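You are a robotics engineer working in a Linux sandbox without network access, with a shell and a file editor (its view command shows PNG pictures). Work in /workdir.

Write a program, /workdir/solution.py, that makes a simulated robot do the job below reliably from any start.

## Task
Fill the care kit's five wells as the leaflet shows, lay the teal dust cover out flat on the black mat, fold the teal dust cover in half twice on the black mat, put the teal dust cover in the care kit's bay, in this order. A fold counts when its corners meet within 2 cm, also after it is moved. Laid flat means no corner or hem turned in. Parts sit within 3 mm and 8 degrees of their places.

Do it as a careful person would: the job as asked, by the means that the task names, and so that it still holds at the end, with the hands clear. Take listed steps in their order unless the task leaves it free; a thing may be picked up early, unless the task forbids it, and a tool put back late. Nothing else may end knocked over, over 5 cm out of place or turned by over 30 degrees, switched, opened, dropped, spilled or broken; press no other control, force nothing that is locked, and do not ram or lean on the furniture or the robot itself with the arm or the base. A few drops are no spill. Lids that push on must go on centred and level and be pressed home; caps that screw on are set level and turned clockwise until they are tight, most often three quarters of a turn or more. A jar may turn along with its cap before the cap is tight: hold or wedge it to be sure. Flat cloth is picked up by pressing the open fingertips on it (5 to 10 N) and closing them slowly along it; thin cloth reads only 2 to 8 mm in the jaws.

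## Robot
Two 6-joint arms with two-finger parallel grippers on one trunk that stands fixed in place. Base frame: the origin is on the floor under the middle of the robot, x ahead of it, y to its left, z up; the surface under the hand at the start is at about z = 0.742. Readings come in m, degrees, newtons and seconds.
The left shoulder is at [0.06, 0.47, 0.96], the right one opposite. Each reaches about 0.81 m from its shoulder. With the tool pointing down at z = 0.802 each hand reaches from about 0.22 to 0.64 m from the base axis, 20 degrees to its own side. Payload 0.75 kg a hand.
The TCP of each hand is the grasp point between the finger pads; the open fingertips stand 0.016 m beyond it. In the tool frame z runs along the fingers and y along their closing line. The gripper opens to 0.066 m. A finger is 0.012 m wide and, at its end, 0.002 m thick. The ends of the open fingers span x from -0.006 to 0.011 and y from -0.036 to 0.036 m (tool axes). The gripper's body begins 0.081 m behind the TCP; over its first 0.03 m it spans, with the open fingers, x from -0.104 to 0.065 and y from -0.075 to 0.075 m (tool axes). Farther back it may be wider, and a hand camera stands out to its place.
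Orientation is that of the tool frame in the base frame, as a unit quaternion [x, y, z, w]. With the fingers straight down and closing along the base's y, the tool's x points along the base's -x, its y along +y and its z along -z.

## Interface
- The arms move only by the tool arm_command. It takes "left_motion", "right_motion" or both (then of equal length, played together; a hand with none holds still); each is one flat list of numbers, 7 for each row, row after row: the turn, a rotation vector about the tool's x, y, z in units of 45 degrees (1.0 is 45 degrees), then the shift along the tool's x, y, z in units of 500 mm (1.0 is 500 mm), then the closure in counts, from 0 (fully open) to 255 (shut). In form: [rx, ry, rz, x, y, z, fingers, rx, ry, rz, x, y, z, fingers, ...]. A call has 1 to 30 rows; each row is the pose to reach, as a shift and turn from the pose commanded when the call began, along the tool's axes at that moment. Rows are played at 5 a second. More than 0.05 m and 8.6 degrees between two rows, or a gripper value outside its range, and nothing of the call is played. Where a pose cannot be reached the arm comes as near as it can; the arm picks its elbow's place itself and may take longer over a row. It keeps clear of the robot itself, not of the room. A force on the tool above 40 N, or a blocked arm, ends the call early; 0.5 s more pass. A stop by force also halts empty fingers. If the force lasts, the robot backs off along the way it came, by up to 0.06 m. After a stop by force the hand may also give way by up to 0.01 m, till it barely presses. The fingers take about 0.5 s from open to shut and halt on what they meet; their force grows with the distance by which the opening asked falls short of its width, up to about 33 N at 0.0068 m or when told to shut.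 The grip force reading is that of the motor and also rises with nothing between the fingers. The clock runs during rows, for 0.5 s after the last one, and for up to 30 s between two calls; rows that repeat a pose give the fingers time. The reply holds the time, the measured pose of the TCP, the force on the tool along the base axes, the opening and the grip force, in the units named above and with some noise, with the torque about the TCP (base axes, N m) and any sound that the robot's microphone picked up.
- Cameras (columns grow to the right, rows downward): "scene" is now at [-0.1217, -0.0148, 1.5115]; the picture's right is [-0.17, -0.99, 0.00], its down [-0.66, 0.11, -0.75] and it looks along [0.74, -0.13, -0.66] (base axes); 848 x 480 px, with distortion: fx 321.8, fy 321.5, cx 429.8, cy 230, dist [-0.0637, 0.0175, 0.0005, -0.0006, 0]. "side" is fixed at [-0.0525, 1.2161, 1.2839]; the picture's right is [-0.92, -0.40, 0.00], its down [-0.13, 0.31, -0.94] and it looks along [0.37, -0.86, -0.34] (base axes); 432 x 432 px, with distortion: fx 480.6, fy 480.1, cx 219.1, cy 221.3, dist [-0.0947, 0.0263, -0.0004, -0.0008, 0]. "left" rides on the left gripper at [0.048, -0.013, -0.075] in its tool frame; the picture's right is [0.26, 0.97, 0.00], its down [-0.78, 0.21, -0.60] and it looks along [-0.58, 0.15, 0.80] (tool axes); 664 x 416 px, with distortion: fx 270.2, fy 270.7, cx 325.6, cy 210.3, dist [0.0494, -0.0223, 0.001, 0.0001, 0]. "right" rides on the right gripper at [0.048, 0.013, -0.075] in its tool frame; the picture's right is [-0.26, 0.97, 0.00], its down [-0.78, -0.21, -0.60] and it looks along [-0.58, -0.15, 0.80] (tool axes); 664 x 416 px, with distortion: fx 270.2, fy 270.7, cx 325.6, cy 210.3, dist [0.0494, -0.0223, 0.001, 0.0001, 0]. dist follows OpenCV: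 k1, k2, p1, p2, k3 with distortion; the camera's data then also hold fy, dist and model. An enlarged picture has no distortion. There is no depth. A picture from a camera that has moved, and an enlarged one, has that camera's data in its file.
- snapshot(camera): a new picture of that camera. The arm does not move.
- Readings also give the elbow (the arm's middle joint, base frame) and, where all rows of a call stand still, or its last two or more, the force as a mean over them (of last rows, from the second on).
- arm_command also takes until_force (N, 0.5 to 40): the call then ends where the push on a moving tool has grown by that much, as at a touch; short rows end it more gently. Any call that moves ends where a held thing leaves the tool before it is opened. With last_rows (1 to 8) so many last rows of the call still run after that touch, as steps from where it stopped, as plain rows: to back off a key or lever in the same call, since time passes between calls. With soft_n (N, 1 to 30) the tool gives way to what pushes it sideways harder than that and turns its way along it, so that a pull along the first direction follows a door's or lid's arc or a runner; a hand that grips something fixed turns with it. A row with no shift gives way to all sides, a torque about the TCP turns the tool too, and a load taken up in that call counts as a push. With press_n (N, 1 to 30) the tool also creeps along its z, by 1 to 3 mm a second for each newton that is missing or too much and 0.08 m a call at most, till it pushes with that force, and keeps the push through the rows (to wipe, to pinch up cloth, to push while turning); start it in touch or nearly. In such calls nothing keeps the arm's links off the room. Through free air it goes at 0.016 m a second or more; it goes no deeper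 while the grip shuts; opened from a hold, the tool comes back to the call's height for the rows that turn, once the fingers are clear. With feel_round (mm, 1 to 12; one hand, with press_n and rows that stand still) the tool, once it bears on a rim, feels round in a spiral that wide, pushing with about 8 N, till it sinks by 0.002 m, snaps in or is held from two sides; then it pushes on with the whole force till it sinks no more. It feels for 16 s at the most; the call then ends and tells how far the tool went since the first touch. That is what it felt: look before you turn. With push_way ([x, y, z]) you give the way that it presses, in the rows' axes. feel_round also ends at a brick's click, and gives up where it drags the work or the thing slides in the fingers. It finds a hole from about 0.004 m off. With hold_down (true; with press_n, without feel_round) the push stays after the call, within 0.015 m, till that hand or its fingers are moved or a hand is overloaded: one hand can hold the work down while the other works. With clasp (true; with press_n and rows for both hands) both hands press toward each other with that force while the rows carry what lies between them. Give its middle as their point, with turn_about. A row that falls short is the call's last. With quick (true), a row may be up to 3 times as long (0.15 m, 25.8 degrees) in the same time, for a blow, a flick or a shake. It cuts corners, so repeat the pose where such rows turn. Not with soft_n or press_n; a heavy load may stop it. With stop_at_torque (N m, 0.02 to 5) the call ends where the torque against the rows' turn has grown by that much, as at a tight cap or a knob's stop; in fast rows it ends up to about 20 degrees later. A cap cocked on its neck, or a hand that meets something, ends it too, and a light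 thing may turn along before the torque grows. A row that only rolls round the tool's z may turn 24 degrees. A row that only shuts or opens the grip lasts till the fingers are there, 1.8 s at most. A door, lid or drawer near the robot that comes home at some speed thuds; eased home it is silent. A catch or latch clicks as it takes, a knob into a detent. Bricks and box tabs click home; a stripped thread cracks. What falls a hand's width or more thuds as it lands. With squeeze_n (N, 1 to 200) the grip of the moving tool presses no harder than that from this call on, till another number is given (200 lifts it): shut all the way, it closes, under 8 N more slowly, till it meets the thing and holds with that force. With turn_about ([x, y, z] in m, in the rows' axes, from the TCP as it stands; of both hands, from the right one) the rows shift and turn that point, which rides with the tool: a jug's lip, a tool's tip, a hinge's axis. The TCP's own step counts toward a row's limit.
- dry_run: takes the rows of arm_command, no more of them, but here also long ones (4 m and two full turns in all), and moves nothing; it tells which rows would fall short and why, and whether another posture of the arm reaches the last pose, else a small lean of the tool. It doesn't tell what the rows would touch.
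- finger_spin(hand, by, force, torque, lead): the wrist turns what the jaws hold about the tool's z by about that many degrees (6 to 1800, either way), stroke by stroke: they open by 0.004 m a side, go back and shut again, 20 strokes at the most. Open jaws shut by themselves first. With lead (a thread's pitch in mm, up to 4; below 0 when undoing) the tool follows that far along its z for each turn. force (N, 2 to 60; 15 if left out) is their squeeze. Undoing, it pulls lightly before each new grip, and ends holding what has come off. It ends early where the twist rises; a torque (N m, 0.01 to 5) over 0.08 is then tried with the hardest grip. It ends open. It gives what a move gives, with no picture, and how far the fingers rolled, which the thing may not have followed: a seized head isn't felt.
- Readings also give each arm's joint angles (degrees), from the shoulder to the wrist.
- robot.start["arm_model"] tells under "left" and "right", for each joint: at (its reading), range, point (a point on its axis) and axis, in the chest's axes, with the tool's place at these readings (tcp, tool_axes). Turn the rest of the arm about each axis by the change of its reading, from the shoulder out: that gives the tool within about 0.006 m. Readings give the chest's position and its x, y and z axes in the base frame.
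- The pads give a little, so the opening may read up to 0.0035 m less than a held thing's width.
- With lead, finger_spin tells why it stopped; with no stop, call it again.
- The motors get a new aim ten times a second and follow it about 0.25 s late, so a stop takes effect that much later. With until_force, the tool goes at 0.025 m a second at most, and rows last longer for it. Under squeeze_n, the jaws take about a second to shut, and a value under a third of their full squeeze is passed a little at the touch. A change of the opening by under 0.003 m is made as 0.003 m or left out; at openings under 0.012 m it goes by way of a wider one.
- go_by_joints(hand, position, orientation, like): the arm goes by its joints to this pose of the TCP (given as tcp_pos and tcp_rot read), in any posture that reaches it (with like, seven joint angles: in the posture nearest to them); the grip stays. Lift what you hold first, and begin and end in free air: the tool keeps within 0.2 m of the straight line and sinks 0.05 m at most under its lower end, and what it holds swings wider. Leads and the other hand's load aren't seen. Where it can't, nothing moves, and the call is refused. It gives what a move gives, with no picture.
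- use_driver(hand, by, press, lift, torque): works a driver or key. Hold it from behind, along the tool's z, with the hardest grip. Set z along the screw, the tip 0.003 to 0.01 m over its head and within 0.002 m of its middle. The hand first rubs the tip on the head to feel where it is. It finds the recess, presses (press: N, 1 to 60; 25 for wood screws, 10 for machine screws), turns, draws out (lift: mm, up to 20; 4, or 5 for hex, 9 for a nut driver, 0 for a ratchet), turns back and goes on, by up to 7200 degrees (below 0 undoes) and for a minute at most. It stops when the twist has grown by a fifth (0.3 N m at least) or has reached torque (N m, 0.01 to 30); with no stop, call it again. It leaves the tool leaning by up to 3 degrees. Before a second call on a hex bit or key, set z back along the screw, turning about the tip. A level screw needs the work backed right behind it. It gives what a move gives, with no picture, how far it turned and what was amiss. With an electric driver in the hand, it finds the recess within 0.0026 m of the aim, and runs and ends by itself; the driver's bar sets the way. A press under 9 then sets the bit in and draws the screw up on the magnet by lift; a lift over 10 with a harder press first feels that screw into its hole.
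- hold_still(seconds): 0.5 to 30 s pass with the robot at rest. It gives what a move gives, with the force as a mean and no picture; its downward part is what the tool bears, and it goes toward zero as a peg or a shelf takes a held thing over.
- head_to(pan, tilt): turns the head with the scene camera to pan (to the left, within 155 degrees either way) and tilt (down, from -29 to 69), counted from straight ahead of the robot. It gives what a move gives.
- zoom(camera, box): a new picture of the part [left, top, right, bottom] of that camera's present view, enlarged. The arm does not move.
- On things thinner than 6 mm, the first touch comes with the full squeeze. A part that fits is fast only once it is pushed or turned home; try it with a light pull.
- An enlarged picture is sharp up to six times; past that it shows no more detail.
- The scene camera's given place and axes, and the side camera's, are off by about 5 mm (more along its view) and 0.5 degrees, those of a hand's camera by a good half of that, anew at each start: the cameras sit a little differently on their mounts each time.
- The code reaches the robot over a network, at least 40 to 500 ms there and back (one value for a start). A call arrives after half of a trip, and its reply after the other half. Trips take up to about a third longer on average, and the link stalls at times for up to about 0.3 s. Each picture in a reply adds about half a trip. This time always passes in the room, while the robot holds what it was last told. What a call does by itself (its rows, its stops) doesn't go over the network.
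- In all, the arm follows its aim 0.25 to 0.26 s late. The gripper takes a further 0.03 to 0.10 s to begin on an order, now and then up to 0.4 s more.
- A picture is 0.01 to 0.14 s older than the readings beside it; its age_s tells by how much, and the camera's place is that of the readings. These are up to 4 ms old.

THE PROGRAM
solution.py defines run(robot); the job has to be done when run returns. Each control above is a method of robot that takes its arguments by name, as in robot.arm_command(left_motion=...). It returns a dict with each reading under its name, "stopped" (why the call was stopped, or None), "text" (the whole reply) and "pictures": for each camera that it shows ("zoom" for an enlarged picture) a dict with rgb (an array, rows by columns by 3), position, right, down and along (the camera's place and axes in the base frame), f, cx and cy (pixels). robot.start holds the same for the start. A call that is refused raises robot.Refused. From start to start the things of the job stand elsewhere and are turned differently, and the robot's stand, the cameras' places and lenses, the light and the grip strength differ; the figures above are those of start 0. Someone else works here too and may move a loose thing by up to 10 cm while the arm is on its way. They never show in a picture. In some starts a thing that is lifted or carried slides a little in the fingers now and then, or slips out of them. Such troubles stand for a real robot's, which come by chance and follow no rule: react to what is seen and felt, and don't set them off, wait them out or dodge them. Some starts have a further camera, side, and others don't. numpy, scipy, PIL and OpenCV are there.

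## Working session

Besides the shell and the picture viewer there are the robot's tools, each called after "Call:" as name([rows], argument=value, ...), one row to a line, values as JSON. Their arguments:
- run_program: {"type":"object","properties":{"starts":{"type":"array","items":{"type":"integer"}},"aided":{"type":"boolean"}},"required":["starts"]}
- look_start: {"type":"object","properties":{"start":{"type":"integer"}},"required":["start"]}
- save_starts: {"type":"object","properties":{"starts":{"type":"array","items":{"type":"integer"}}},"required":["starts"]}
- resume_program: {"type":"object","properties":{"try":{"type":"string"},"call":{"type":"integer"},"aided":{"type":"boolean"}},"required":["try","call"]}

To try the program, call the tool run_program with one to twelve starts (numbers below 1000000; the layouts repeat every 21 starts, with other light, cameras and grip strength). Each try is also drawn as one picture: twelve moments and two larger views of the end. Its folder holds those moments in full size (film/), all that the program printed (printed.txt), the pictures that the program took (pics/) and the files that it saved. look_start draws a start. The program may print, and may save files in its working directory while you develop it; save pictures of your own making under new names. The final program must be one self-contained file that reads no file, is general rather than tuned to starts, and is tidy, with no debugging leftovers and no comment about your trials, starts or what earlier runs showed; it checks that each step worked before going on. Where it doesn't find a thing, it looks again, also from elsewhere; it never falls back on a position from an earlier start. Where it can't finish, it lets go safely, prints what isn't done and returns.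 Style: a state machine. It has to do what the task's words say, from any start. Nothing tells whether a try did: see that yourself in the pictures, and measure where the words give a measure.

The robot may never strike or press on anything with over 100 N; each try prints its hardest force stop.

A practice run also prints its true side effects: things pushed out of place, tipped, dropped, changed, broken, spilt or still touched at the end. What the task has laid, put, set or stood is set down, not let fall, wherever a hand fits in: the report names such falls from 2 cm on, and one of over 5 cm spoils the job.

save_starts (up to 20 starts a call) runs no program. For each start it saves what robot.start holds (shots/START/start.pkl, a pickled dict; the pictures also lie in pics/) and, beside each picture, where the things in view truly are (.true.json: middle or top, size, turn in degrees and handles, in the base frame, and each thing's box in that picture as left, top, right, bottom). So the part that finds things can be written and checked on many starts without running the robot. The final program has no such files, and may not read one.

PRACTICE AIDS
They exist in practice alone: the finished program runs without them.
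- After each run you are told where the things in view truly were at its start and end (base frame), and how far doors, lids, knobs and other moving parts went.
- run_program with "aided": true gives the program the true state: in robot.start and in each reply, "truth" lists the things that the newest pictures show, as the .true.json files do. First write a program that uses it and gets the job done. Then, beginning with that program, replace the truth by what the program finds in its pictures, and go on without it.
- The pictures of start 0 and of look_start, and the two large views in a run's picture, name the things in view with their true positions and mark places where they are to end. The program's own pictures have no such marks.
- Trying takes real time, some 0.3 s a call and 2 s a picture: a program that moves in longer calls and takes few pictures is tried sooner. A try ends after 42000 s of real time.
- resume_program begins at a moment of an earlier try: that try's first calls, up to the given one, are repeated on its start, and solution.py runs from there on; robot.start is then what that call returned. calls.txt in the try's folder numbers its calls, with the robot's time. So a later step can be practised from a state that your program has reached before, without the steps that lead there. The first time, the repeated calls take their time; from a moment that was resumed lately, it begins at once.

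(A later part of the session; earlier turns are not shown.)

```bash
cd /workdir; cat > dev/vis0.py <<'E'
import numpy as np, cv2, pickle
from scipy.spatial.transform import Rotation as Rot
from scipy.optimize import least_squares
from scipy.ndimage import map_coordinates
np.set_printoptions(precision=4,suppress=True,linewidth=200)
class Cam:
    def __init__(s,p):
        s.rgb=p['rgb']; s.t=np.array(p['position'],float)
        M=np.array([p['right'],p['down'],p['along']],float).T
        u,_,v=np.linalg.svd(M); s.R=u@v
        s.f=np.array([p['f'],p.get('fy',p['f'])]); s.c=np.array([p['cx'],p['cy']]); s.d=np.array(p.get('dist',np.zeros(5)),float)
    def moved(s,R,t):
        import copy; c=copy.copy(s); c.R=R; c.t=t; return c
    def nudged(s,x): return s.moved(Rot.from_rotvec(x[:3]).as_matrix()@s.R,s.t+x[3:6])
    def dist(s,x,y):
        k1,k2,p1,p2,k3=s.d; r2=np.minimum(x*x+y*y,3.0); g=1+r2*(k1+r2*(k2+r2*k3))
        return x*g+2*p1*x*y+p2*(r2+2*x*x), y*g+p1*(r2+2*y*y)+2*p2*x*y
    def px(s,X):
        q=(np.asarray(X,float)-s.t)@s.R; z=np.maximum(q[...,2],1e-3)
        x,y=s.dist(q[...,0]/z,q[...,1]/z)
        return np.stack([x,y],-1)*s.f+s.c
    def ray(s,u):
        n=(np.asarray(u,float)-s.c)/s.f; x,y=n[...,0].copy(),n[...,1].copy()
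        for _ in range(8):
            a,b=s.dist(x,y); x=x+n[...,0]-a; y=y+n[...,1]-b
        return np.stack([x,y,np.ones_like(x)],-1)@s.R.T
    def on(s,u,z):
        d=s.ray(u); return s.t+d*((z-s.t[2])/d[...,2])[...,None]
    def ortho(s,x0,x1,y0,y1,z,res=0.001):
        X,Y=np.meshgrid(np.arange(x1,x0,-res),np.arange(y1,y0,-res),indexing='ij')
        u=s.px(np.stack([X,Y,np.full_like(X,z)],-1)).astype(np.float32)
        return cv2.remap(s.rgb,u[...,0],u[...,1],cv2.INTER_LINEAR)
def wr(n,im): cv2.imwrite('/workdir/pics/'+n,np.ascontiguousarray(im[...,::-1]))
def tile(ims,n):
    ims=list(ims)
    while len(ims)%n: ims.append(np.zeros_like(ims[0]))
    return np.vstack([np.hstack(ims[i:i+n]) for i in range(0,len(ims),n)])
E
cat > dev/a1.py <<'E'
from vis0 import *
L=pickle.load(open('../runs/004_start0/log.pkl','rb'))['log']
ims=[]
for e in [L[i] for i in (0,1,2,5,24,25)]:
    c=Cam(e['pic']); im=c.rgb.copy()
    C=np.array([[.282,-.128],[.678,-.128],[.678,.368],[.282,.368],[.282,-.128]])
    for a,b in zip(C,C[1:]):
        P=np.c_[np.linspace(a,b,40),np.full(40,.742)]
        for u in c.px(P):
            if abs(u).max()<2000: cv2.circle(im,tuple(int(round(v)) for v in u),1,(255,0,0),-1)
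    ims.append(cv2.resize(im,(664,416)))
wr('a.png',tile(ims,2))
E
cd dev; python3 a1.py
```

```text
(no output)
```

View /workdir/pics/a.png

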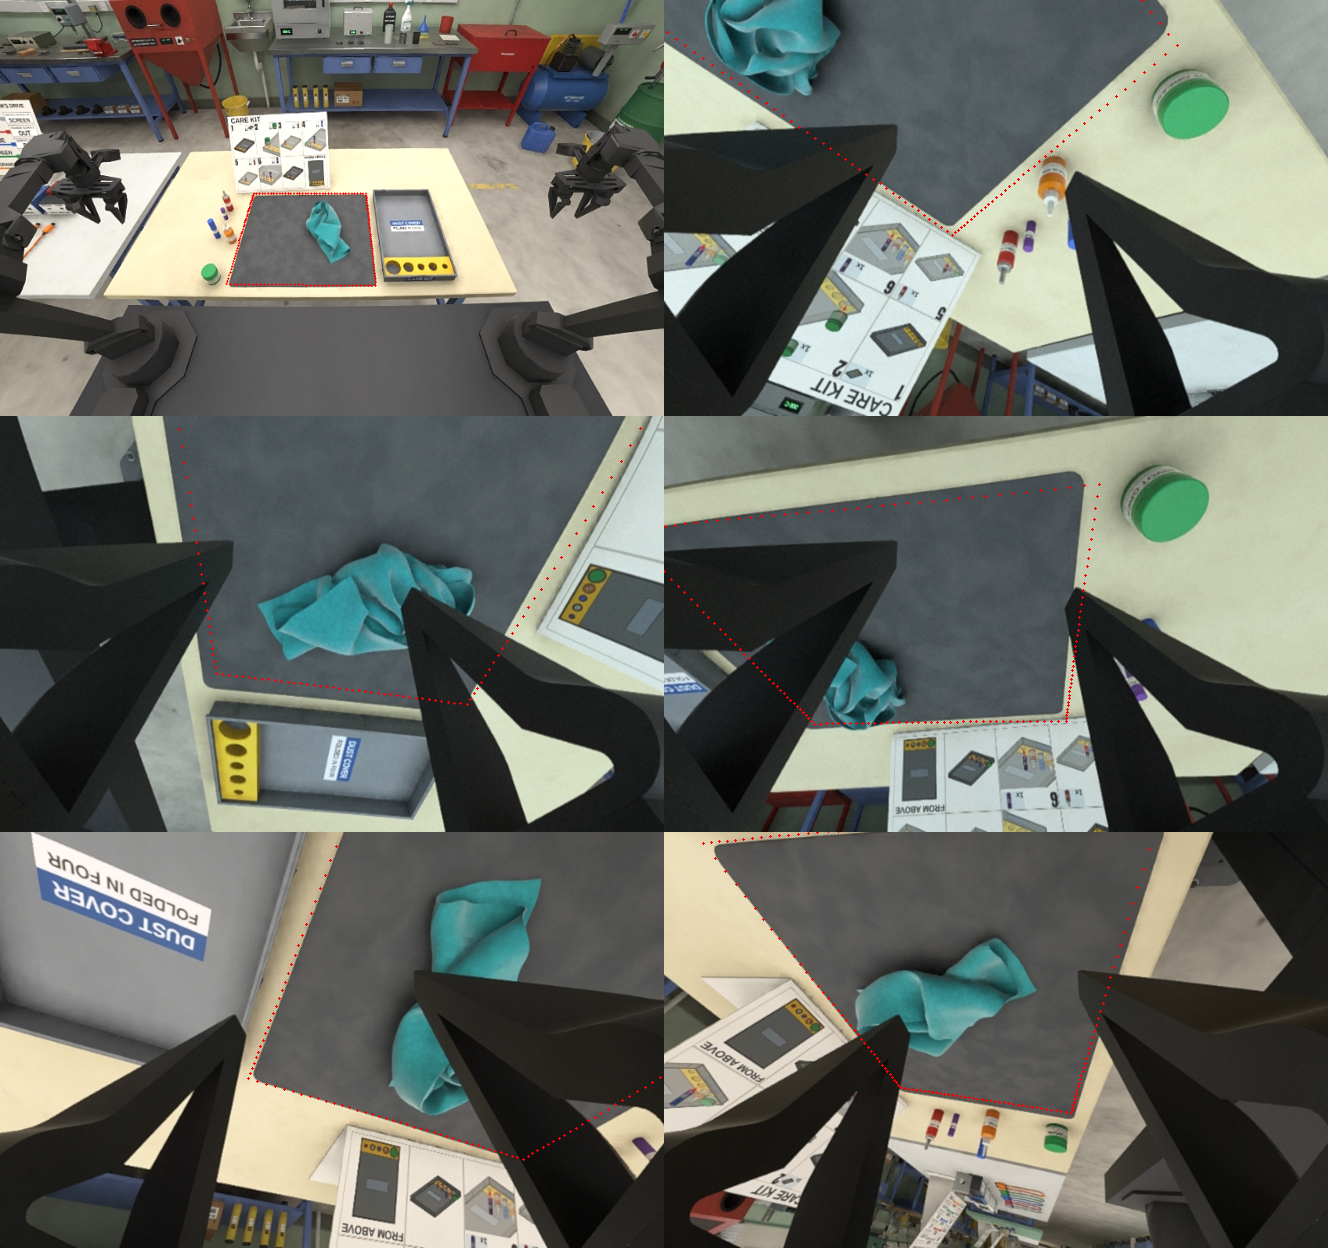

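```bash
cd /workdir/dev; cat > edge0.py <<'E'
from vis0 import *
def rect_samples(cx,cy,hx,hy,z,step=0.008,skip=0.025):
    P=[];N=[]
    for sx in (-1,1):
        for y in np.arange(-hy+skip,hy-skip,step): P.append([cx+sx*hx,cy+y,z]);N.append([sx,0,0])
        for x in np.arange(-hx+skip,hx-skip,step): P.append([cx+x,cy+sx*hy,z]);N.append([0,sx,0])
    return np.array(P),np.array(N,float)
def find_edges(c,P,N,reach,mask=None):
    g=cv2.GaussianBlur(c.rgb.astype(np.float32),(0,0),0.7)
    lum=g.mean(2); H,W=lum.shape
    T=np.cross(N,[0,0,1.]); u=c.px(P); t=c.px(P+T*.001)-u; n=np.stack([t[:,1],-t[:,0]],1); n/=np.linalg.norm(n,axis=1)[:,None]+1e-12
    n*=np.sign(((c.px(P+N*.001)-u)*n).sum(1))[:,None]
    ok=((P-c.t)@c.R[:,2]>0.03)&(u[:,0]>-reach)&(u[:,0]<W+reach)&(u[:,1]>-reach)&(u[:,1]<H+reach)
    s=np.arange(-reach-3,reach+3.01,.5); out=[]
    for i in np.where(ok)[0]:
        q=u[i]+s[:,None]*n[i]
        v=map_coordinates(lum,[q[:,1],q[:,0]],order=1,cval=np.nan)
        if mask is not None: v[map_coordinates(mask,[q[:,1],q[:,0]],order=0)>0]=np.nan
        a=v[:-12];b=v[12:]
        d=np.nan_to_num(np.where((a>25)&(a<125)&(b>140),b-a,0))
        if d.max()<70: continue
        k=np.argmax(d>max(70,0.8*d.max()))
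        k=k+np.argmax(d[k:k+6])
        seg=v[k:k+13]; m=(seg[0]+seg[-1])/2
        if np.isnan(seg).any(): continue
        j=np.argmax(seg>m); e=s[k+j-1]+.5*(m-seg[j-1])/(seg[j]-seg[j-1])
        out.append((i,*(u[i]+e*n[i])))
    out=np.array(out).reshape(-1,3)
    return out[:,0].astype(int),out[:,1:]
def line_res(c,P,N,U):
    T=np.cross(N,[0,0,1.]); m=np.cross(P-c.t,T); m/=np.linalg.norm(m,axis=1)[:,None]
    d=c.ray(U); d/=np.linalg.norm(d,axis=1)[:,None]
    return (d*m).sum(1)*c.f[0]
def fit(c,P,N,mask=None,prior=(0.06,0.02)):
    x=np.zeros(6)
    for reach,fs in ((35,4),(12,1.5),(4,.5),(3,.3)):
        i,U=find_edges(c.nudged(x),P,N,reach,mask)
        f=lambda x:np.r_[line_res(c.nudged(x),P[i],N[i],U),x[:3]/prior[0]*.3,x[3:]/prior[1]*.3]
        r=least_squares(f,x,loss='cauchy',f_scale=fs,x_scale=[1,1,1,.3,.3,.3]); x=r.x
    cov=np.linalg.inv(r.jac.T@r.jac)*0.3**2
    return x,np.sqrt(np.diag(cov)),len(i),np.median(abs(r.fun[:-6])),(i,U)
E
cat > a2.py <<'E'
from edge0 import *
import sys
for run,my in (('004_start0',.12),('004_start3',-.08)):
    L=pickle.load(open(f'../runs/{run}/log.pkl','rb'))['log']
    P,N=rect_samples(.48,my,.2,.25,.742)
    masks={}
    for h in ('left','right'):
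        mx=np.max([e['pic']['rgb'].mean(2) for e in L if e['cam']==h],0)
        masks[h]=cv2.dilate((mx<70).astype(np.uint8),np.ones((5,5)))
    out=[]
    for e in L:
        c=Cam(e['pic']); h=e['cam']
        x,sd,n,med,(i,U)=fit(c,P,N,masks.get(h))
        out.append((e['cam'],e['pic']['position'],c.R,e['read'],P[i],N[i],U,x,sd))
        if h=='scene': print(np.degrees(x[:3]),x[3:]*1e3,n,med); continue
        Rt=Rot.from_quat(e['read'][h+'_tcp_rot']).as_matrix(); pt=np.array(e['read'][h+'_tcp_pos'])
        dp=Rot.from_rotvec(x[:3]).apply(pt-c.t)+c.t+x[3:]-pt
        if run[-1]=='0' or len(out)%3==0: print(h[0],np.round(np.degrees(x[:3]),1),'tool',np.round(np.degrees(Rt.T@x[:3]),1),'tip',np.round(dp*1e3,1),'sd',np.round(np.degrees(sd[:3].max()),2),np.round(sd[3:].max()*1e3,1),n,round(med,2),np.round(e['read'][h+'_joint angles']))
    pickle.dump(out,open(run+'.pkl','wb'))
E
python3 a2.py
```

```text
[ 0.5788  0.0188 -0.2607] [-1.1046 -3.2852  9.2531] 202 0.061507242939963694
l [ 2.8 -0.4 -0.5] tool [-2.3 -1.3  1.2] tip [1.1 3.2 2.1] sd 1.79 18.6 81 0.04 [ 32.  -9.   0. 115.   1.  60.  56.]
l [ 2.9 -1.5 -0. ] tool [-1.1  3.1 -0.2] tip [4.7 0.5 0.4] sd 0.09 0.7 92 0.03 [ 42.  32.   0.  62.   0.  90. -56.]
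l [ 3.2 -0.7 -0.2] tool [-1.9  2.7  0.1] tip [4.3 2.6 0.6] sd 0.11 0.8 127 0.04 [ 27.   8.   0.  89.   0.  84. -41.]
l [ 2.7 -1.7  0.6] tool [-1.9  2.6 -0.8] tip [5.6 1.2 0.6] sd 0.11 1.2 104 0.02 [ 47.  26.   0.  55.   0. 103. -38.]
l [ 2.5 -1.2 -1.1] tool [-2.7 -0.2  1.3] tip [ 5.3  5.8 -1. ] sd 0.1 1.0 141 0.06 [ 42. -14.   0. 128.   0.  61.  21.]
l [ 3.1 -0.6  0.1] tool [-3.1  0.6  0.3] tip [4.2 4.  1.2] sd 0.88 8.0 84 0.06 [28.  0.  0. 93.  0. 81.  6.]
l [ 2.7 -0.7 -0.3] tool [-2.3  0.9  1.3] tip [ 4.3  5.  -1.1] sd 0.06 0.8 142 0.05 [ 30. -38.   0. 135.  -1.  59.  -2.]
l [ 2.9 -0.3 -0.9] tool [-2.5 -0.8  1.5] tip [2.8 4.5 0.6] sd 1.8 15.6 59 0.04 [ 29. -23.   0. 136.  -0.  54.  43.]
l [ 1.9 -1.7 -1. ] tool [-2.2 -0.1  1.6] tip [ 4.7  3.1 -0.5] sd 0.12 1.2 87 0.04 [63. 15.  0. 97. -0. 52. 29.]
l [ 3.3 -0.7 -0.8] tool [-2.1  2.8  0.1] tip [4.8 3.6 0.5] sd 0.07 0.5 130 0.03 [ 27.   7.   0. 101.   0.  83. -39.]
l [ 2.4 -1.6 -0.4] tool [-2.7  0.5  0.9] tip [ 5.4  4.  -0.6] sd 0.07 0.8 120 0.03 [51.  4.  0. 96.  0. 70.  9.]
l [ 2.6 -1.7  0. ] tool [-3.1  0.2  0. ] tip [5.5 3.8 0.1] sd 0.1 1.0 122 0.04 [48. 13.  0. 80.  0. 87. 12.]
l [ 2.4 -1.7 -1.2] tool [-2.6 -1.7  0.7] tip [6.2 6.2 0.2] sd 0.1 1.0 114 0.06 [ 54.   9.   0. 107.  -0.  73.  50.]
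l [ 2.6 -1.7  0.2] tool [-3.1 -0.5 -0.1] tip [5.4 4.4 0.5] sd 0.08 0.8 137 0.04 [50.  8.  0. 81.  0. 90. 26.]
l [ 2.4 -0.5 -1.2] tool [-0.7  1.5  2.1] tip [ 1.8  1.4 -0. ] sd 1.34 19.0 75 0.04 [ 30.   7.   0. 108.   0.  39. -40.]
l [ 2.5 -1.6 -0.9] tool [-2.8  0.9  0.8] tip [6.4 4.1 0.2] sd 0.09 0.8 122 0.03 [ 50.   6.   0. 105.  -0.  70.   0.]
l [ 2.7 -1.8  0.2] tool [-2.1  2.4 -0.3] tip [5.3 1.4 0.2] sd 0.18 2.0 94 0.03 [ 49.  26.   0.  63.  -0.  92. -33.]
l [ 3.1 -0.5 -0.4] tool [-2.9 -1.   0.5] tip [3.7 5.6 0.8] sd 1.83 12.9 60 0.03 [ 29. -12.   0. 114.   0.  76.  38.]
l [ 2.3 -1.6  0.2] tool [-2.2 -1.6  0.4] tip [ 4.   4.3 -0.2] sd 0.13 1.5 99 0.03 [53. 24.  0. 64.  0. 80. 55.]
l [ 2.7 -1.3 -0.9] tool [-2.7  1.1  1.1] tip [4.8 3.6 0. ] sd 0.08 0.7 115 0.05 [ 43.   7.   0. 104.  -0.  66.  -5.]
l [ 2.5 -1.7  0.6] tool [-2.6 -1.5 -0.6] tip [4.3 2.9 0.5] sd 0.14 1.6 99 0.04 [53. 33.  0. 49.  0. 98. 48.]
l [ 2.8 -1.4 -0.6] tool [-3.  -0.9  0.6] tip [ 2.5  6.6 -2.4] sd 0.72 5.0 98 0.05 [ 36.  -4.   0. 108.   0.  76.  26.]
r [-0.8 -1.  -0.5] tool [0.9 1.  0.2] tip [ 1.  -1.4 -4.4] sd 0.08 1.1 106 0.05 [ 56.  35.   0.  54.  -0.  78. -41.]
r [-1.  -0.8 -0.4] tool [ 1.3 -0.   0.3] tip [-0.4 -0.5 -3.6] sd 1.12 8.6 88 0.04 [42. 34.  0. 65. -0. 79.  4.]
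r [-0.8 -0.8  0. ] tool [ 0.6  0.8 -0.4] tip [ 0.7 -1.4 -3.9] sd 0.07 0.5 137 0.04 [ 50.  11.   0. 104.  -0.  44. -50.]
r [-0.5 -0.7  0.1] tool [ 0.8  0.1 -0.5] tip [-0.3 -0.5 -5.1] sd 0.06 0.7 131 0.05 [ 60.   5.   0. 116.   1.  34.   1.]
r [-0.6 -0.9 -0.1] tool [ 1.   0.5 -0.2] tip [ 0.6 -1.5 -5.5] sd 0.15 2.0 98 0.04 [ 66.  31.   0.  73.   0.  58. -16.]
r [-0.6 -1.  -0.2] tool [ 0.9 -0.7 -0.1] tip [-0.8  0.6 -4.9] sd 0.06 0.4 148 0.04 [62. 19.  0. 86.  0. 60. 40.]
r [-0.9 -0.7 -0.4] tool [ 0.7  1.  -0. ] tip [ 0.6  0.  -3.4] sd 0.24 4.1 108 0.03 [ 42.  30.   0.  67.  -0.  62. -56.]
r [-0.5 -0.7  0.1] tool [ 0.5 -0.5 -0.5] tip [-1.2  1.6 -4.6] sd 0.12 1.5 82 0.03 [56. 18.  0. 98.  0. 37. 44.]
r [-0.6 -1.2 -0.5] tool [ 1.4 -0.2  0.2] tip [-0.1  0.7 -6.5] sd 0.1 1.5 92 0.04 [69. 45.  0. 45.  0. 76. 15.]
r [-0.8 -0.9 -0.3] tool [ 0.9  0.8 -0.1] tip [ 0.1 -0.8 -4.3] sd 0.11 2.1 121 0.04 [ 49.  15.   0.  82.  -0.  62. -42.]
r [-0.4 -0.8  0. ] tool [ 0.6 -0.5 -0.5] tip [-1.9  0.9 -5.4] sd 0.13 1.3 94 0.03 [62. 26.  0. 82.  0. 41. 36.]
r [-0.8 -0.8 -0.4] tool [1.  0.6 0. ] tip [ 0.  -0.6 -3.7] sd 0.18 1.4 108 0.02 [ 46.  34.   0.  64.   0.  65. -28.]
r [-0.9 -1.3 -0.6] tool [1.5 0.3 0.7] tip [-0.2 -1.  -4.1] sd 0.06 0.5 134 0.03 [60. 38.  0. 49. -0. 98. -4.]
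r [-0.8 -1.  -0.3] tool [1.2 0.4 0.1] tip [ 0.1 -1.2 -4.6] sd 0.05 0.5 132 0.04 [ 60.  17.   0.  84.  -0.  68. -14.]
r [-0.6 -0.8 -0.1] tool [ 0.6 -0.8 -0.3] tip [-0.6  1.6 -4.1] sd 0.12 1.2 94 0.03 [54. 20.  0. 90.  0. 50. 50.]
r [-0.8 -0.  -0.2] tool [0.7 0.4 0. ] tip [0.4 0.  0.1] sd 2.25 18.2 68 0.05 [42. 27.  0. 80.  0. 61.  9.]
r [-0.7 -0.9 -0.4] tool [ 1.2 -0.4  0.1] tip [-0.8  0.6 -4.5] sd 0.2 2.1 95 0.04 [52. 30.  0. 64.  0. 71. 18.]
r [-0.6 -1.  -0.5] tool [ 0.7 -1.1  0.1] tip [-1.   2.5 -4.2] sd 0.11 1.0 120 0.04 [60.  9.  0. 81.  0. 75. 57.]
r [-0.7 -0.8 -0. ] tool [ 0.6  0.8 -0.4] tip [ 1.1 -2.2 -4.4] sd 0.08 1.0 115 0.03 [ 55.  21.   0.  91.  -1.  44. -49.]
r [-0.7 -1.  -0.3] tool [1.2 0.5 0.1] tip [ 0.4 -1.6 -4.5] sd 0.06 0.5 112 0.03 [ 59.  28.   0.  72.  -0.  70. -19.]
r [-0.9 -0.5 -0.6] tool [ 1.  -0.3  0.6] tip [0.9 2.3 0.3] sd 1.92 18.6 71 0.04 [51. 27.  0. 65.  0. 88. 40.]
r [-0.5 -0.9 -0.2] tool [ 1.  -0.4 -0.2] tip [-0.6  0.2 -5.5] sd 0.07 0.7 130 0.04 [67. 26.  0. 72.  0. 59. 28.]
[ 0.0642 -0.0181  0.0897] [ 0.9516 -1.0181  4.1492] 202 0.05618121470514677
l [-4.1  3.8 -0. ] tool [ 3.9 -4.  -0.1] tip [-1.2  1.6  2.5] sd 0.08 0.6 133 0.04 [ 47.  32.   0.  51.   0.  96. -41.]
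l [-4.   3.4  1.5] tool [ 4.4 -0.8 -3.1] tip [-1.4  2.2  2.4] sd 0.13 1.0 136 0.04 [48.  1.  0. 99. -0. 61. -2.]
l [-3.5  3.7  2.5] tool [ 3.8  2.5 -3.5] tip [-2.   2.8  2.5] sd 0.1 1.1 142 0.08 [ 55.   3.   0. 110.  -0.  54.  43.]
l [-3.2  5.1  0.9] tool [ 4.5  4.  -0.1] tip [-2.5  4.4  3.9] sd 0.06 0.7 103 0.04 [67. 43.  0. 51.  0. 94. 50.]
l [-4.1  4.   1.3] tool [ 4.9  2.8 -1.4] tip [-4.   3.3  1.8] sd 0.13 1.1 141 0.06 [53. 14.  0. 84.  0. 81. 39.]
l [-4.3  3.8  1.2] tool [ 5.9  0.7 -0.5] tip [-2.6  2.5  2. ] sd 0.15 0.9 120 0.04 [48. 33.  0. 63.  0. 90. 13.]
l [-4.7  1.5  1.2] tool [ 4.5 -1.5 -1.7] tip [-5.9  3.8 -3.7] sd 2.69 19.7 69 0.04 [40. 35.  0. 64. -0. 76.  5.]
r [-0.6  1.3  1. ] tool [-1.4  0.6 -0.9] tip [ 2.6  0.3 -5.1] sd 0.06 0.5 134 0.04 [ 28. -14.   0. 130.  -0.  40. -49.]
r [-0.5  1.5  1.2] tool [-1.5  0.5 -1.2] tip [ 0.5 -1.7 -3.4] sd 0.09 0.9 95 0.04 [ 42.  28.   0.  74.   0.  83. -51.]
r [-0.4  1.2  1.3] tool [ 0.2  1.3 -1.3] tip [-2.  -0.9 -0.2] sd 1.51 17.0 65 0.04 [42. 41.  0. 55.  0. 85. 31.]
r [-0.6  1.2  1.3] tool [ 0.9  1.1 -1.2] tip [ 2.4 -4.  -4.3] sd 0.36 3.8 80 0.03 [41. 35.  0. 56.  0. 84. 59.]
r [-0.5  1.3  1.3] tool [-1.   1.  -1.2] tip [ 0.8 -1.2 -4.1] sd 0.2 1.7 116 0.04 [ 38.  22.   0.  62.  -0.  90. -24.]
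r [-0.6  1.3  1.1] tool [-1.3  0.7 -1. ] tip [ 2.7 -0.1 -4.5] sd 0.14 1.0 123 0.04 [ 28.  -9.   0. 111.  -0.  57. -43.]
r [-0.5  1.3  1.1] tool [-1.  1. -1.] tip [ 2.1 -0.6 -5. ] sd 0.47 2.8 83 0.04 [ 28.  12.   0.  99.  -0.  52. -28.]
r [-0.8  1.2  1.3] tool [-0.8  1.3 -1.1] tip [ 3.1 -1.6 -3.5] sd 0.1 0.9 139 0.04 [ 44. -11.   0. 100.   0.  75.  -7.]
```

```bash
cd /workdir/dev; cat > kin0.py <<'E'
from edge0 import *
IDX=[0,1,3,4,5,6]
class Kin:
    def __init__(s,m,chest=(0,0,.96)):
        s.at=np.radians(np.array(m['at'])[IDX]); s.pt=np.array(m['point'])[IDX]+chest; a=np.array(m['axis'])[IDX]; s.ax=a/np.linalg.norm(a,axis=1)[:,None]
        s.p=np.array(m['tcp'])+chest; s.R=np.array(m['tool_axes']).T
    def fk(s,q):
        R=np.eye(3); t=np.zeros(3); P=[];A=[]
        for j in range(6):
            P.append(R@s.pt[j]+t); A.append(R@s.ax[j])
            Rj=Rot.from_rotvec(s.ax[j]*(q[j]-s.at[j])).as_matrix()
            t=t+R@(s.pt[j]-Rj@s.pt[j]); R=R@Rj
        return R@s.p+t,R@s.R,np.array(P),np.array(A)
E
cat > a3.py <<'E'
from kin0 import *
for run,my in (('004_start0',.12),('004_start3',-.08)):
    model=pickle.load(open(f'../runs/{run}/log.pkl','rb'))['model']
    D=pickle.load(open(run+'.pkl','rb')); LG=pickle.load(open(f'../runs/{run}/log.pkl','rb'))['log']
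    for h in ('left','right'):
        K=Kin(model[h]); V=[]
        for d,e in zip(D,LG):
            if d[0]!=h: continue
            c=Cam(e['pic']); q=np.radians(np.array(d[3][h+'_joint angles'])[IDX]); p,R,P,A=K.fk(q)
            pt=np.array(d[3][h+'_tcp_pos']); Rt=Rot.from_quat(d[3][h+'_tcp_rot']).as_matrix()
            k=abs(line_res(c.nudged(d[7]),d[4],d[5],d[6]))<.4
            com=[(P[1]+P[2])/2,(P[2]+P[4])/2,(P[4]+pt)/2]; ms=[.8,.8,.9]
            tau=np.array([sum(m*np.cross(cc-P[j],[0,0,-9.8])@A[j] for i,(m,cc) in enumerate(zip(ms,com)) if (i>=j-1 if j<3 else i==2)) for j in range(6)])
            F=np.array(d[3][h+'_wrist_force']); T=np.array(d[3][h+'_torque']); tm=np.array([A[j]@(T+np.cross(pt-P[j],F)) for j in range(6)])
            V.append((c,pt,Rt,P,A,tau,d[4][k],d[5][k],d[6][k],tm,q))
        print(run,h,'fk err',np.abs(p-pt).max())
        def pose(v,x):
            c,pt,Rt,P,A,tau=v[:6]; dq=x[:6]+x[12:18]*tau*.01+x[24:30]*.01*v[9]
            R=np.eye(3);t=np.zeros(3)
            for j in range(6):
                Rj=Rot.from_rotvec(A[j]*dq[j]).as_matrix(); t=t+R@(P[j]-Rj@P[j]); R=R@Rj
            Rb=Rot.from_rotvec(x[18:21]).as_matrix(); t=Rb@(t-P[1])+P[1]+x[21:24]; R=Rb@R
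            return c.moved(R@Rt@Rot.from_rotvec(x[6:9]).as_matrix()@Rt.T@c.R,R@(c.t+Rt@x[9:12])+t),R@pt+t-pt
        for name,act in (('off+cam',range(12)),('+grav',range(18)),('+base',range(24)),('base,nograv',list(range(12))+list(range(18,24))),('+fric',range(30))):
            act=list(act); sg=np.r_[[.05]*6,[.006]*3,[.003]*3,[1]*6,[.02]*3,[.01]*3,[1]*6]
            def f(y):
                x=np.zeros(30);x[act]=y
                return np.r_[np.concatenate([line_res(pose(v,x)[0],*v[6:9])[::3] for v in V]),y/sg[act]*1.0]
            r=least_squares(f,np.zeros(len(act)),x_scale=sg[act]); x=np.zeros(30);x[act]=r.x
            print(' ',name,'rms px %.2f'%np.sqrt(np.mean(r.fun**2)),'off',np.round(np.degrees(x[:6]),2),'cam',np.round(np.degrees(x[6:9]),2),np.round(x[9:12]*1e3,1),'g',np.round(x[12:18],2),'base',np.round(np.degrees(x[18:21]),2),np.round(x[21:24]*1e3,1),np.round(x[24:],2) if name=='+fric' else '')
E
python3 a3.py
```

```text
004_start0 left fk err 0.000365259974453358
  off+cam rms px 0.33 off [ 0.73  0.22  0.07 -2.9   0.28  0.94] cam [-0.19  0.39  0.03] [-3.1  0.9 -2.2] g [0. 0. 0. 0. 0. 0.] base [0. 0. 0.] [0. 0. 0.] 
  +grav rms px 0.28 off [ 0.71  1.29 -0.61 -2.89  0.62  0.93] cam [-0.16  0.16  0.01] [-1.2  1.1 -3.9] g [ 0.   -0.1  -0.02 -0.19 -0.5   0.01] base [0. 0. 0.] [0. 0. 0.] 
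  +base rms px 0.13 off [ 0.77 -0.53  0.62 -2.86  0.62  0.99] cam [-0.04  0.13 -0.03] [-1.   2.  -1.4] g [ 0.    0.   -0.1   0.01 -0.04 -0.  ] base [ 0.3   0.13 -0.12] [ 4.  -2.2 -0.7] 
  base,nograv rms px 0.13 off [ 0.76 -0.44  0.45 -2.86  0.53  0.99] cam [-0.05  0.15 -0.03] [-1.2  1.9 -0.7] g [0. 0. 0. 0. 0. 0.] base [ 0.28  0.1  -0.12] [ 3.7 -2.1  0.5] 
  +fric rms px 0.13 off [ 0.77 -0.51  0.58 -2.86  0.66  0.99] cam [-0.04  0.12 -0.03] [-1.   1.9 -1.4] g [-0.    0.   -0.1  -0.01 -0.03 -0.  ] base [ 0.29  0.13 -0.12] [ 4.  -2.2 -0.8] [ 0.03  0.    0.   -0.06 -0.   -0.21]
004_start0 right fk err 0.0004499261203584348
  off+cam rms px 0.34 off [ 0.18  0.54 -0.26 -1.19 -0.2   0.78] cam [ 0.05  0.16 -0.01] [ 1.7  1.7 -0.2] g [0. 0. 0. 0. 0. 0.] base [0. 0. 0.] [0. 0. 0.] 
  +grav rms px 0.31 off [ 0.18  1.37 -0.7  -1.19 -0.08  0.78] cam [ 0.03  0.07 -0.  ] [ 2.5  1.5 -2.8] g [ 0.   -0.08  0.01  0.03 -0.47  0.01] base [0. 0. 0.] [0. 0. 0.] 
  +base rms px 0.12 off [ 0.27  0.14  0.49 -1.04 -0.28  0.83] cam [-0.09  0.05  0.01] [2.3 0.7 1.6] g [-0.    0.02 -0.05 -0.04 -0.09  0.  ] base [-0.05 -0.5   0.04] [ 1.3  1.6 -0.3] 
  base,nograv rms px 0.12 off [ 0.27  0.45  0.32 -1.04 -0.35  0.83] cam [-0.09  0.07  0.02] [2.2 0.7 2.2] g [0. 0. 0. 0. 0. 0.] base [ 0.04 -0.56  0.04] [1.  1.1 0.9] 
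  +fric rms px 0.11 off [ 0.27  0.08  0.49 -1.05 -0.25  0.84] cam [-0.09  0.07  0.01] [2.2 0.6 1.6] g [-0.    0.03 -0.06 -0.04 -0.08  0.  ] base [-0.04 -0.51  0.04] [ 1.2  1.5 -0.7] [ 0.02 -0.   -0.01 -0.05  0.01  0.26]
004_start3 left fk err 0.0004490769970063452
  off+cam rms px 0.69 off [-1.78 -0.51 -0.09  5.31  0.41 -1.24] cam [ 0.3  -0.27 -0.07] [1.9 3.1 2.5] g [0. 0. 0. 0. 0. 0.] base [0. 0. 0.] [0. 0. 0.] 
  +grav rms px 0.64 off [-1.75 -1.85  1.23  5.25  0.07 -1.18] cam [ 0.28  0.   -0.05] [-0.1  2.8  5.2] g [-0.    0.13 -0.25  0.33  0.73 -0.01] base [0. 0. 0.] [0. 0. 0.] 
  +base rms px 0.55 off [-1.44 -0.53  0.1   5.05  0.14 -1.09] cam [ 0.19  0.06 -0.02] [-0.9  2.5  2.3] g [ 0.    0.02 -0.18  0.09  0.21 -0.  ] base [-0.24  0.37  0.23] [-2.   4.1 -0.7] 
  base,nograv rms px 0.56 off [-1.43 -0.27 -0.31  5.04  0.04 -1.09] cam [ 0.2   0.07 -0.02] [-0.9  2.6  2.1] g [0. 0. 0. 0. 0. 0.] base [-0.29  0.34  0.23] [-2.2  4.4  0. ] 
  +fric rms px 0.55 off [-1.45 -0.5   0.16  5.06  0.14 -1.1 ] cam [ 0.2   0.06 -0.02] [-0.9  2.5  2.3] g [-0.    0.02 -0.21  0.06  0.26 -0.  ] base [-0.26  0.34  0.23] [-2.   4.1 -0.7] [ 0.01 -0.01  0.   -0.09 -0.    0.16]
004_start3 right fk err 0.0002260441809088798
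  off+cam rms px 0.32 off [-0.24 -0.03 -0.21  0.29  1.41 -1.38] cam [-0.21  0.08 -0.02] [-3.4 -2.3  5.5] g [0. 0. 0. 0. 0. 0.] base [0. 0. 0.] [0. 0. 0.] 
  +grav rms px 0.23 off [-0.26  1.   -0.67  0.31  1.78 -1.4 ] cam [-0.2  -0.1  -0.01] [-1.8 -2.   3.4] g [-0.   -0.08 -0.15 -0.01 -0.09  0.  ] base [0. 0. 0.] [0. 0. 0.] 
  +base rms px 0.12 off [-0.08 -0.21  0.27  0.42  1.66 -1.32] cam [-0.1  -0.09 -0.02] [-1.3 -0.7  1.7] g [ 0.    0.01 -0.18  0.05 -0.42 -0.  ] base [-0.04  0.09 -0.01] [ 5.1  0.3 -3.1] 
  base,nograv rms px 0.14 off [-0.08  0.09 -0.11  0.42  1.5  -1.32] cam [-0.1  -0.07 -0.02] [-1.6 -0.8  4.2] g [0. 0. 0. 0. 0. 0.] base [ 0.04 -0.03 -0.01] [ 4.4 -0.3  0.2] 
  +fric rms px 0.11 off [-0.07 -0.21  0.25  0.42  1.69 -1.31] cam [-0.09 -0.09 -0.02] [-1.4 -0.7  1.9] g [-0.    0.01 -0.18  0.02 -0.4   0.  ] base [-0.03  0.09 -0.01] [ 5.2  0.1 -3. ] [-0.01  0.01 -0.   -0.05  0.    0.  ]
```

```bash
cd /workdir/dev; cat >> kin0.py <<'E'
    def ik(s,p,R,q):
        q=q.copy()
        for _ in range(30):
            a,B,P,A=s.fk(q); e=np.r_[p-a,Rot.from_matrix(R@B.T).as_rotvec()]
            if abs(e).max()<1e-6: break
            J=np.r_[np.cross(A,a-P).T,A.T]; q+=np.clip(np.linalg.solve(J.T@J+1e-8*np.eye(6),J.T@e),-.3,.3)
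        return q
E
cat > a4.py <<'E'
from kin0 import *
import matplotlib; matplotlib.use('Agg'); import matplotlib.pyplot as plt
fig,ax=plt.subplots(2,6,figsize=(18,7))
for run,mk in (('004_start0','o'),('004_start3','x')):
    d=pickle.load(open(f'../runs/{run}/log.pkl','rb'))
    for h,col in (('left','r'),('right','b')):
        K=Kin(d['model'][h]); prev=None
        for e in d['log']:
            if e['cam']!=h: continue
            q=np.radians(np.array(e['read'][h+'_joint angles'])[IDX]); pc,Rc=e['cmd'][h]; qc=K.ik(pc,Rc,q)
            p,R,P,A=K.fk(q)
            if prev is not None:
                Rm=Rc@Rot.from_rotvec(Rot.from_matrix(Rc.T@prev[1]).as_rotvec()*.15).as_matrix()
                v=qc-K.ik(pc*.85+.15*prev[0],Rm,qc)
                com=[(P[1]+P[2])/2,(P[2]+P[4])/2,(P[4]+p)/2]; ms=[.8,.8,.9]
                tau=np.array([sum(m*np.cross(cc-P[j],[0,0,-9.8])@A[j] for i,(m,cc) in enumerate(zip(ms,com)) if (i>=j-1 if j<3 else i==2)) for j in range(6)])
                for j in range(6):
                    ax[0,j].plot(np.clip(np.degrees(v[j]),-4,4),np.degrees(q[j]-qc[j]),col+mk)
                    ax[1,j].plot(tau[j],np.degrees(q[j]-qc[j]),('g' if v[j]>0 else 'k')+mk)
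            prev=(pc,Rc)
for a in ax.ravel(): a.grid()
plt.tight_layout(); plt.savefig('../pics/a.png',dpi=75)
E
python3 a4.py
```

```text
Traceback (most recent call last):
  File "/workdir/dev/a4.py", line 2, in <module>
    import matplotlib; matplotlib.use('Agg'); import matplotlib.pyplot as plt
    ^^^^^^^^^^^^^^^^^
ModuleNotFoundError: No module named 'matplotlib'
```

View /workdir/pics/a.png

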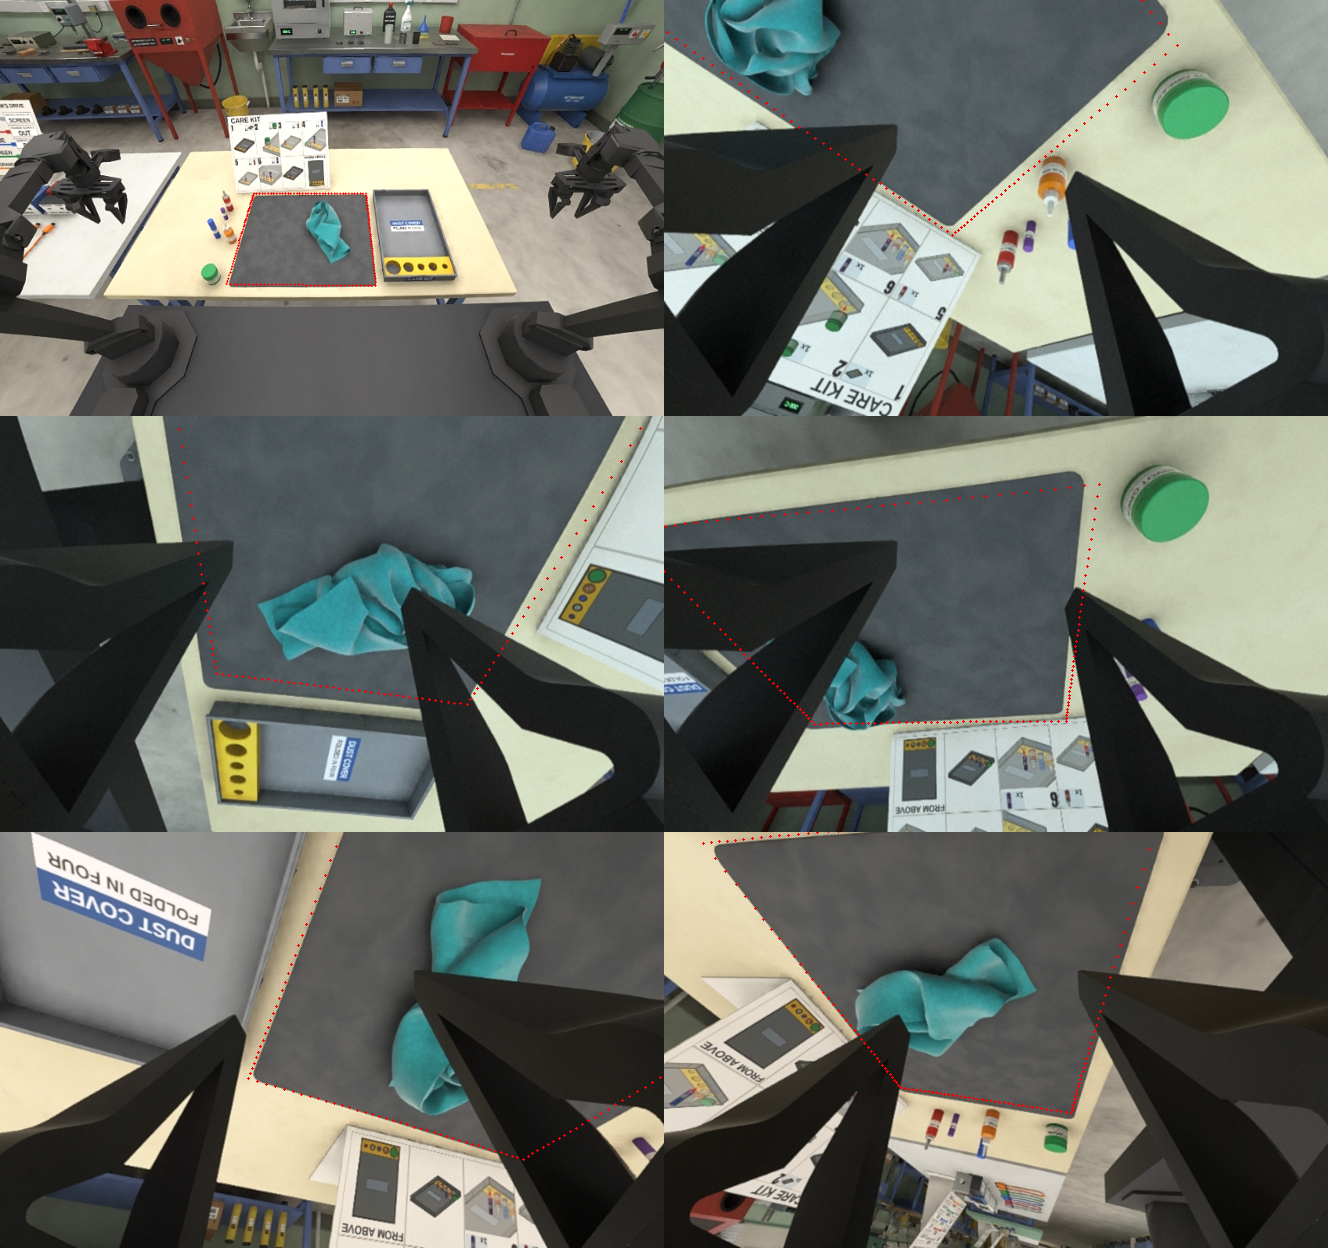

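```bash
cd /workdir/dev; which gcc cc g++ clang; python3 -c "import numba" ; python3 -c "import mujoco"; python3 -c "import torch"; pip list 2>/dev/null | head -20; cat > a4.py <<'E'
from kin0 import *
for run in ('004_start0','004_start3'):
    d=pickle.load(open(f'../runs/{run}/log.pkl','rb'))
    for h in ('left','right'):
        K=Kin(d['model'][h]); prev=None; D=[]
        for e in d['log']:
            if e['cam']!=h: continue
            q=np.radians(np.array(e['read'][h+'_joint angles'])[IDX]); pc,Rc=e['cmd'][h]; qc=K.ik(pc,Rc,q)
            p,R,P,A=K.fk(q)
            if prev is not None:
                Rm=Rc@Rot.from_rotvec(Rot.from_matrix(Rc.T@prev[1]).as_rotvec()*.15).as_matrix()
                v=qc-K.ik(pc*.85+.15*prev[0],Rm,qc)
                com=[(P[1]+P[2])/2,(P[2]+P[4])/2,(P[4]+p)/2]; ms=[.8,.8,.9]
                tau=np.array([sum(m*np.cross(cc-P[j],[0,0,-9.8])@A[j] for i,(m,cc) in enumerate(zip(ms,com)) if (i>=j-1 if j<3 else i==2)) for j in range(6)])
                F=np.array(e['read'][h+'_wrist_force']); T=np.array(e['read'][h+'_torque']); tm=np.array([A[j]@(T+np.cross(p-P[j],F)) for j in range(6)])
                D.append((np.degrees(v),np.degrees(q-qc),tau,tm))
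            prev=(pc,Rc)
        D=np.array(D); print(run,h)
        for j in range(6):
            v,e,t,tm=D[:,:,j].T; k=abs(v)>.4
            X=np.c_[np.ones_like(v),t,np.sign(v),np.sign(v)*abs(t)][k]
            if k.sum()>5:
                if t.std()<.01: X=X[:,[0,2]]
                c=np.linalg.lstsq(X,e[k],rcond=None)[0]; print('  j',j,k.sum(),np.round(c,3),'res',np.round((X@c-e[k]).std(),2),'tau',np.round([t.min(),t.max()],1),'tm vs e',np.round(np.polyfit(e,tm,1),2),np.round(np.corrcoef(e,tm)[0,1],2))
            else: print('  j',j,np.round(e[:12],2))
E
python3 a4.py
```

```text
004_start0 left
  j 0 19 [ 0.017 -0.115] res 0.15 tau [0. 0.] tm vs e [-0.17  0.11] -0.11
  j 1 18 [ 0.218  0.175 -0.399 -0.107] res 0.36 tau [1.3 8.2] tm vs e [-0.32  1.37] -0.17
  j 2 20 [-0.655  0.276  0.993 -0.396] res 0.27 tau [3.3 4.1] tm vs e [ 7.15 -2.32] 0.83
  j 3 10 [ 0.009 -0.181] res 0.16 tau [-0.  0.] tm vs e [0.49 0.04] 0.57
  j 4 20 [ 0.004  0.21  -0.315  0.72 ] res 0.25 tau [-0.2  0.4] tm vs e [-5.35  0.6 ] -0.68
  j 5 20 [-0.005 -0.33 ] res 0.29 tau [-0.  0.] tm vs e [ 0.06 -0.  ] 0.5
004_start0 right
  j 0 19 [-0.028 -0.202] res 0.12 tau [0. 0.] tm vs e [ 1.67 -0.01] 0.75
  j 1 19 [-0.394  0.23  -1.061 -0.008] res 0.2 tau [5.4 9.3] tm vs e [-0.24  0.99] -0.15
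  j 2 18 [-3.816  1.068  0.217 -0.138] res 0.4 tau [3.7 4.1] tm vs e [ 5.65 -1.77] 0.61
  j 3 14 [ 0.049 -0.256] res 0.21 tau [-0.  0.] tm vs e [-0.02 -0.01] -0.03
  j 4 20 [ 0.413 -1.125 -0.446  0.409] res 0.29 tau [-0.1  0.5] tm vs e [-1.55  0.44] -0.18
  j 5 21 [ 0.008 -0.321] res 0.24 tau [-0.  0.] tm vs e [0.   0.01] 0.02
004_start3 left
  j 0 16 [-0.025 -0.134] res 0.11 tau [0. 0.] tm vs e [0.8  0.04] 0.4
  j 1 19 [ 0.336  0.119 -0.309 -0.107] res 0.19 tau [4.3 8.8] tm vs e [-0.87  2.03] -0.71
  j 2 21 [-2.389  0.778 -2.382  0.528] res 0.32 tau [3.7 4.1] tm vs e [ 7.33 -3.71] 0.75
  j 3 8 [-0.079 -0.227] res 0.11 tau [-0.  0.] tm vs e [-0.09 -0.  ] -0.17
  j 4 19 [-0.06   0.158 -0.182 -0.022] res 0.25 tau [-0.1  0.4] tm vs e [-2.95  0.35] -0.26
  j 5 20 [-0.07  -0.167] res 0.16 tau [-0.  0.] tm vs e [0.08 0.  ] 0.38
004_start3 right
  j 0 19 [ 0.076 -0.145] res 0.11 tau [0. 0.] tm vs e [ 1.95 -0.12] 0.72
  j 1 18 [-0.267  0.225 -0.479 -0.106] res 0.2 tau [2.8 9. ] tm vs e [-0.88  1.91] -0.59
  j 2 19 [ 0.939 -0.123 -1.744  0.312] res 0.38 tau [3.6 4.1] tm vs e [ 6.37 -2.41] 0.79
  j 3 15 [ 0.039 -0.27 ] res 0.12 tau [-0.  0.] tm vs e [ 0.19 -0.01] 0.24
  j 4 19 [-0.046  0.222 -0.19  -0.398] res 0.27 tau [-0.1  0.4] tm vs e [-4.79  0.77] -0.54
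  j 5 19 [ 0.065 -0.23 ] res 0.19 tau [-0.  0.] tm vs e [0.01 0.01] 0.08which: no gcc in (/usr/local/sbin:/usr/local/bin:/usr/sbin:/usr/bin:/sbin:/bin)
which: no cc in (/usr/local/sbin:/usr/local/bin:/usr/sbin:/usr/bin:/sbin:/bin)
which: no g++ in (/usr/local/sbin:/usr/local/bin:/usr/sbin:/usr/bin:/sbin:/bin)
which: no clang in (/usr/local/sbin:/usr/local/bin:/usr/sbin:/usr/bin:/sbin:/bin)
Traceback (most recent call last):
  File "<string>", line 1, in <module>
    import numba
ModuleNotFoundError: No module named 'numba'
Traceback (most recent call last):
  File "<string>", line 1, in <module>
    import torch
ModuleNotFoundError: No module named 'torch'
```

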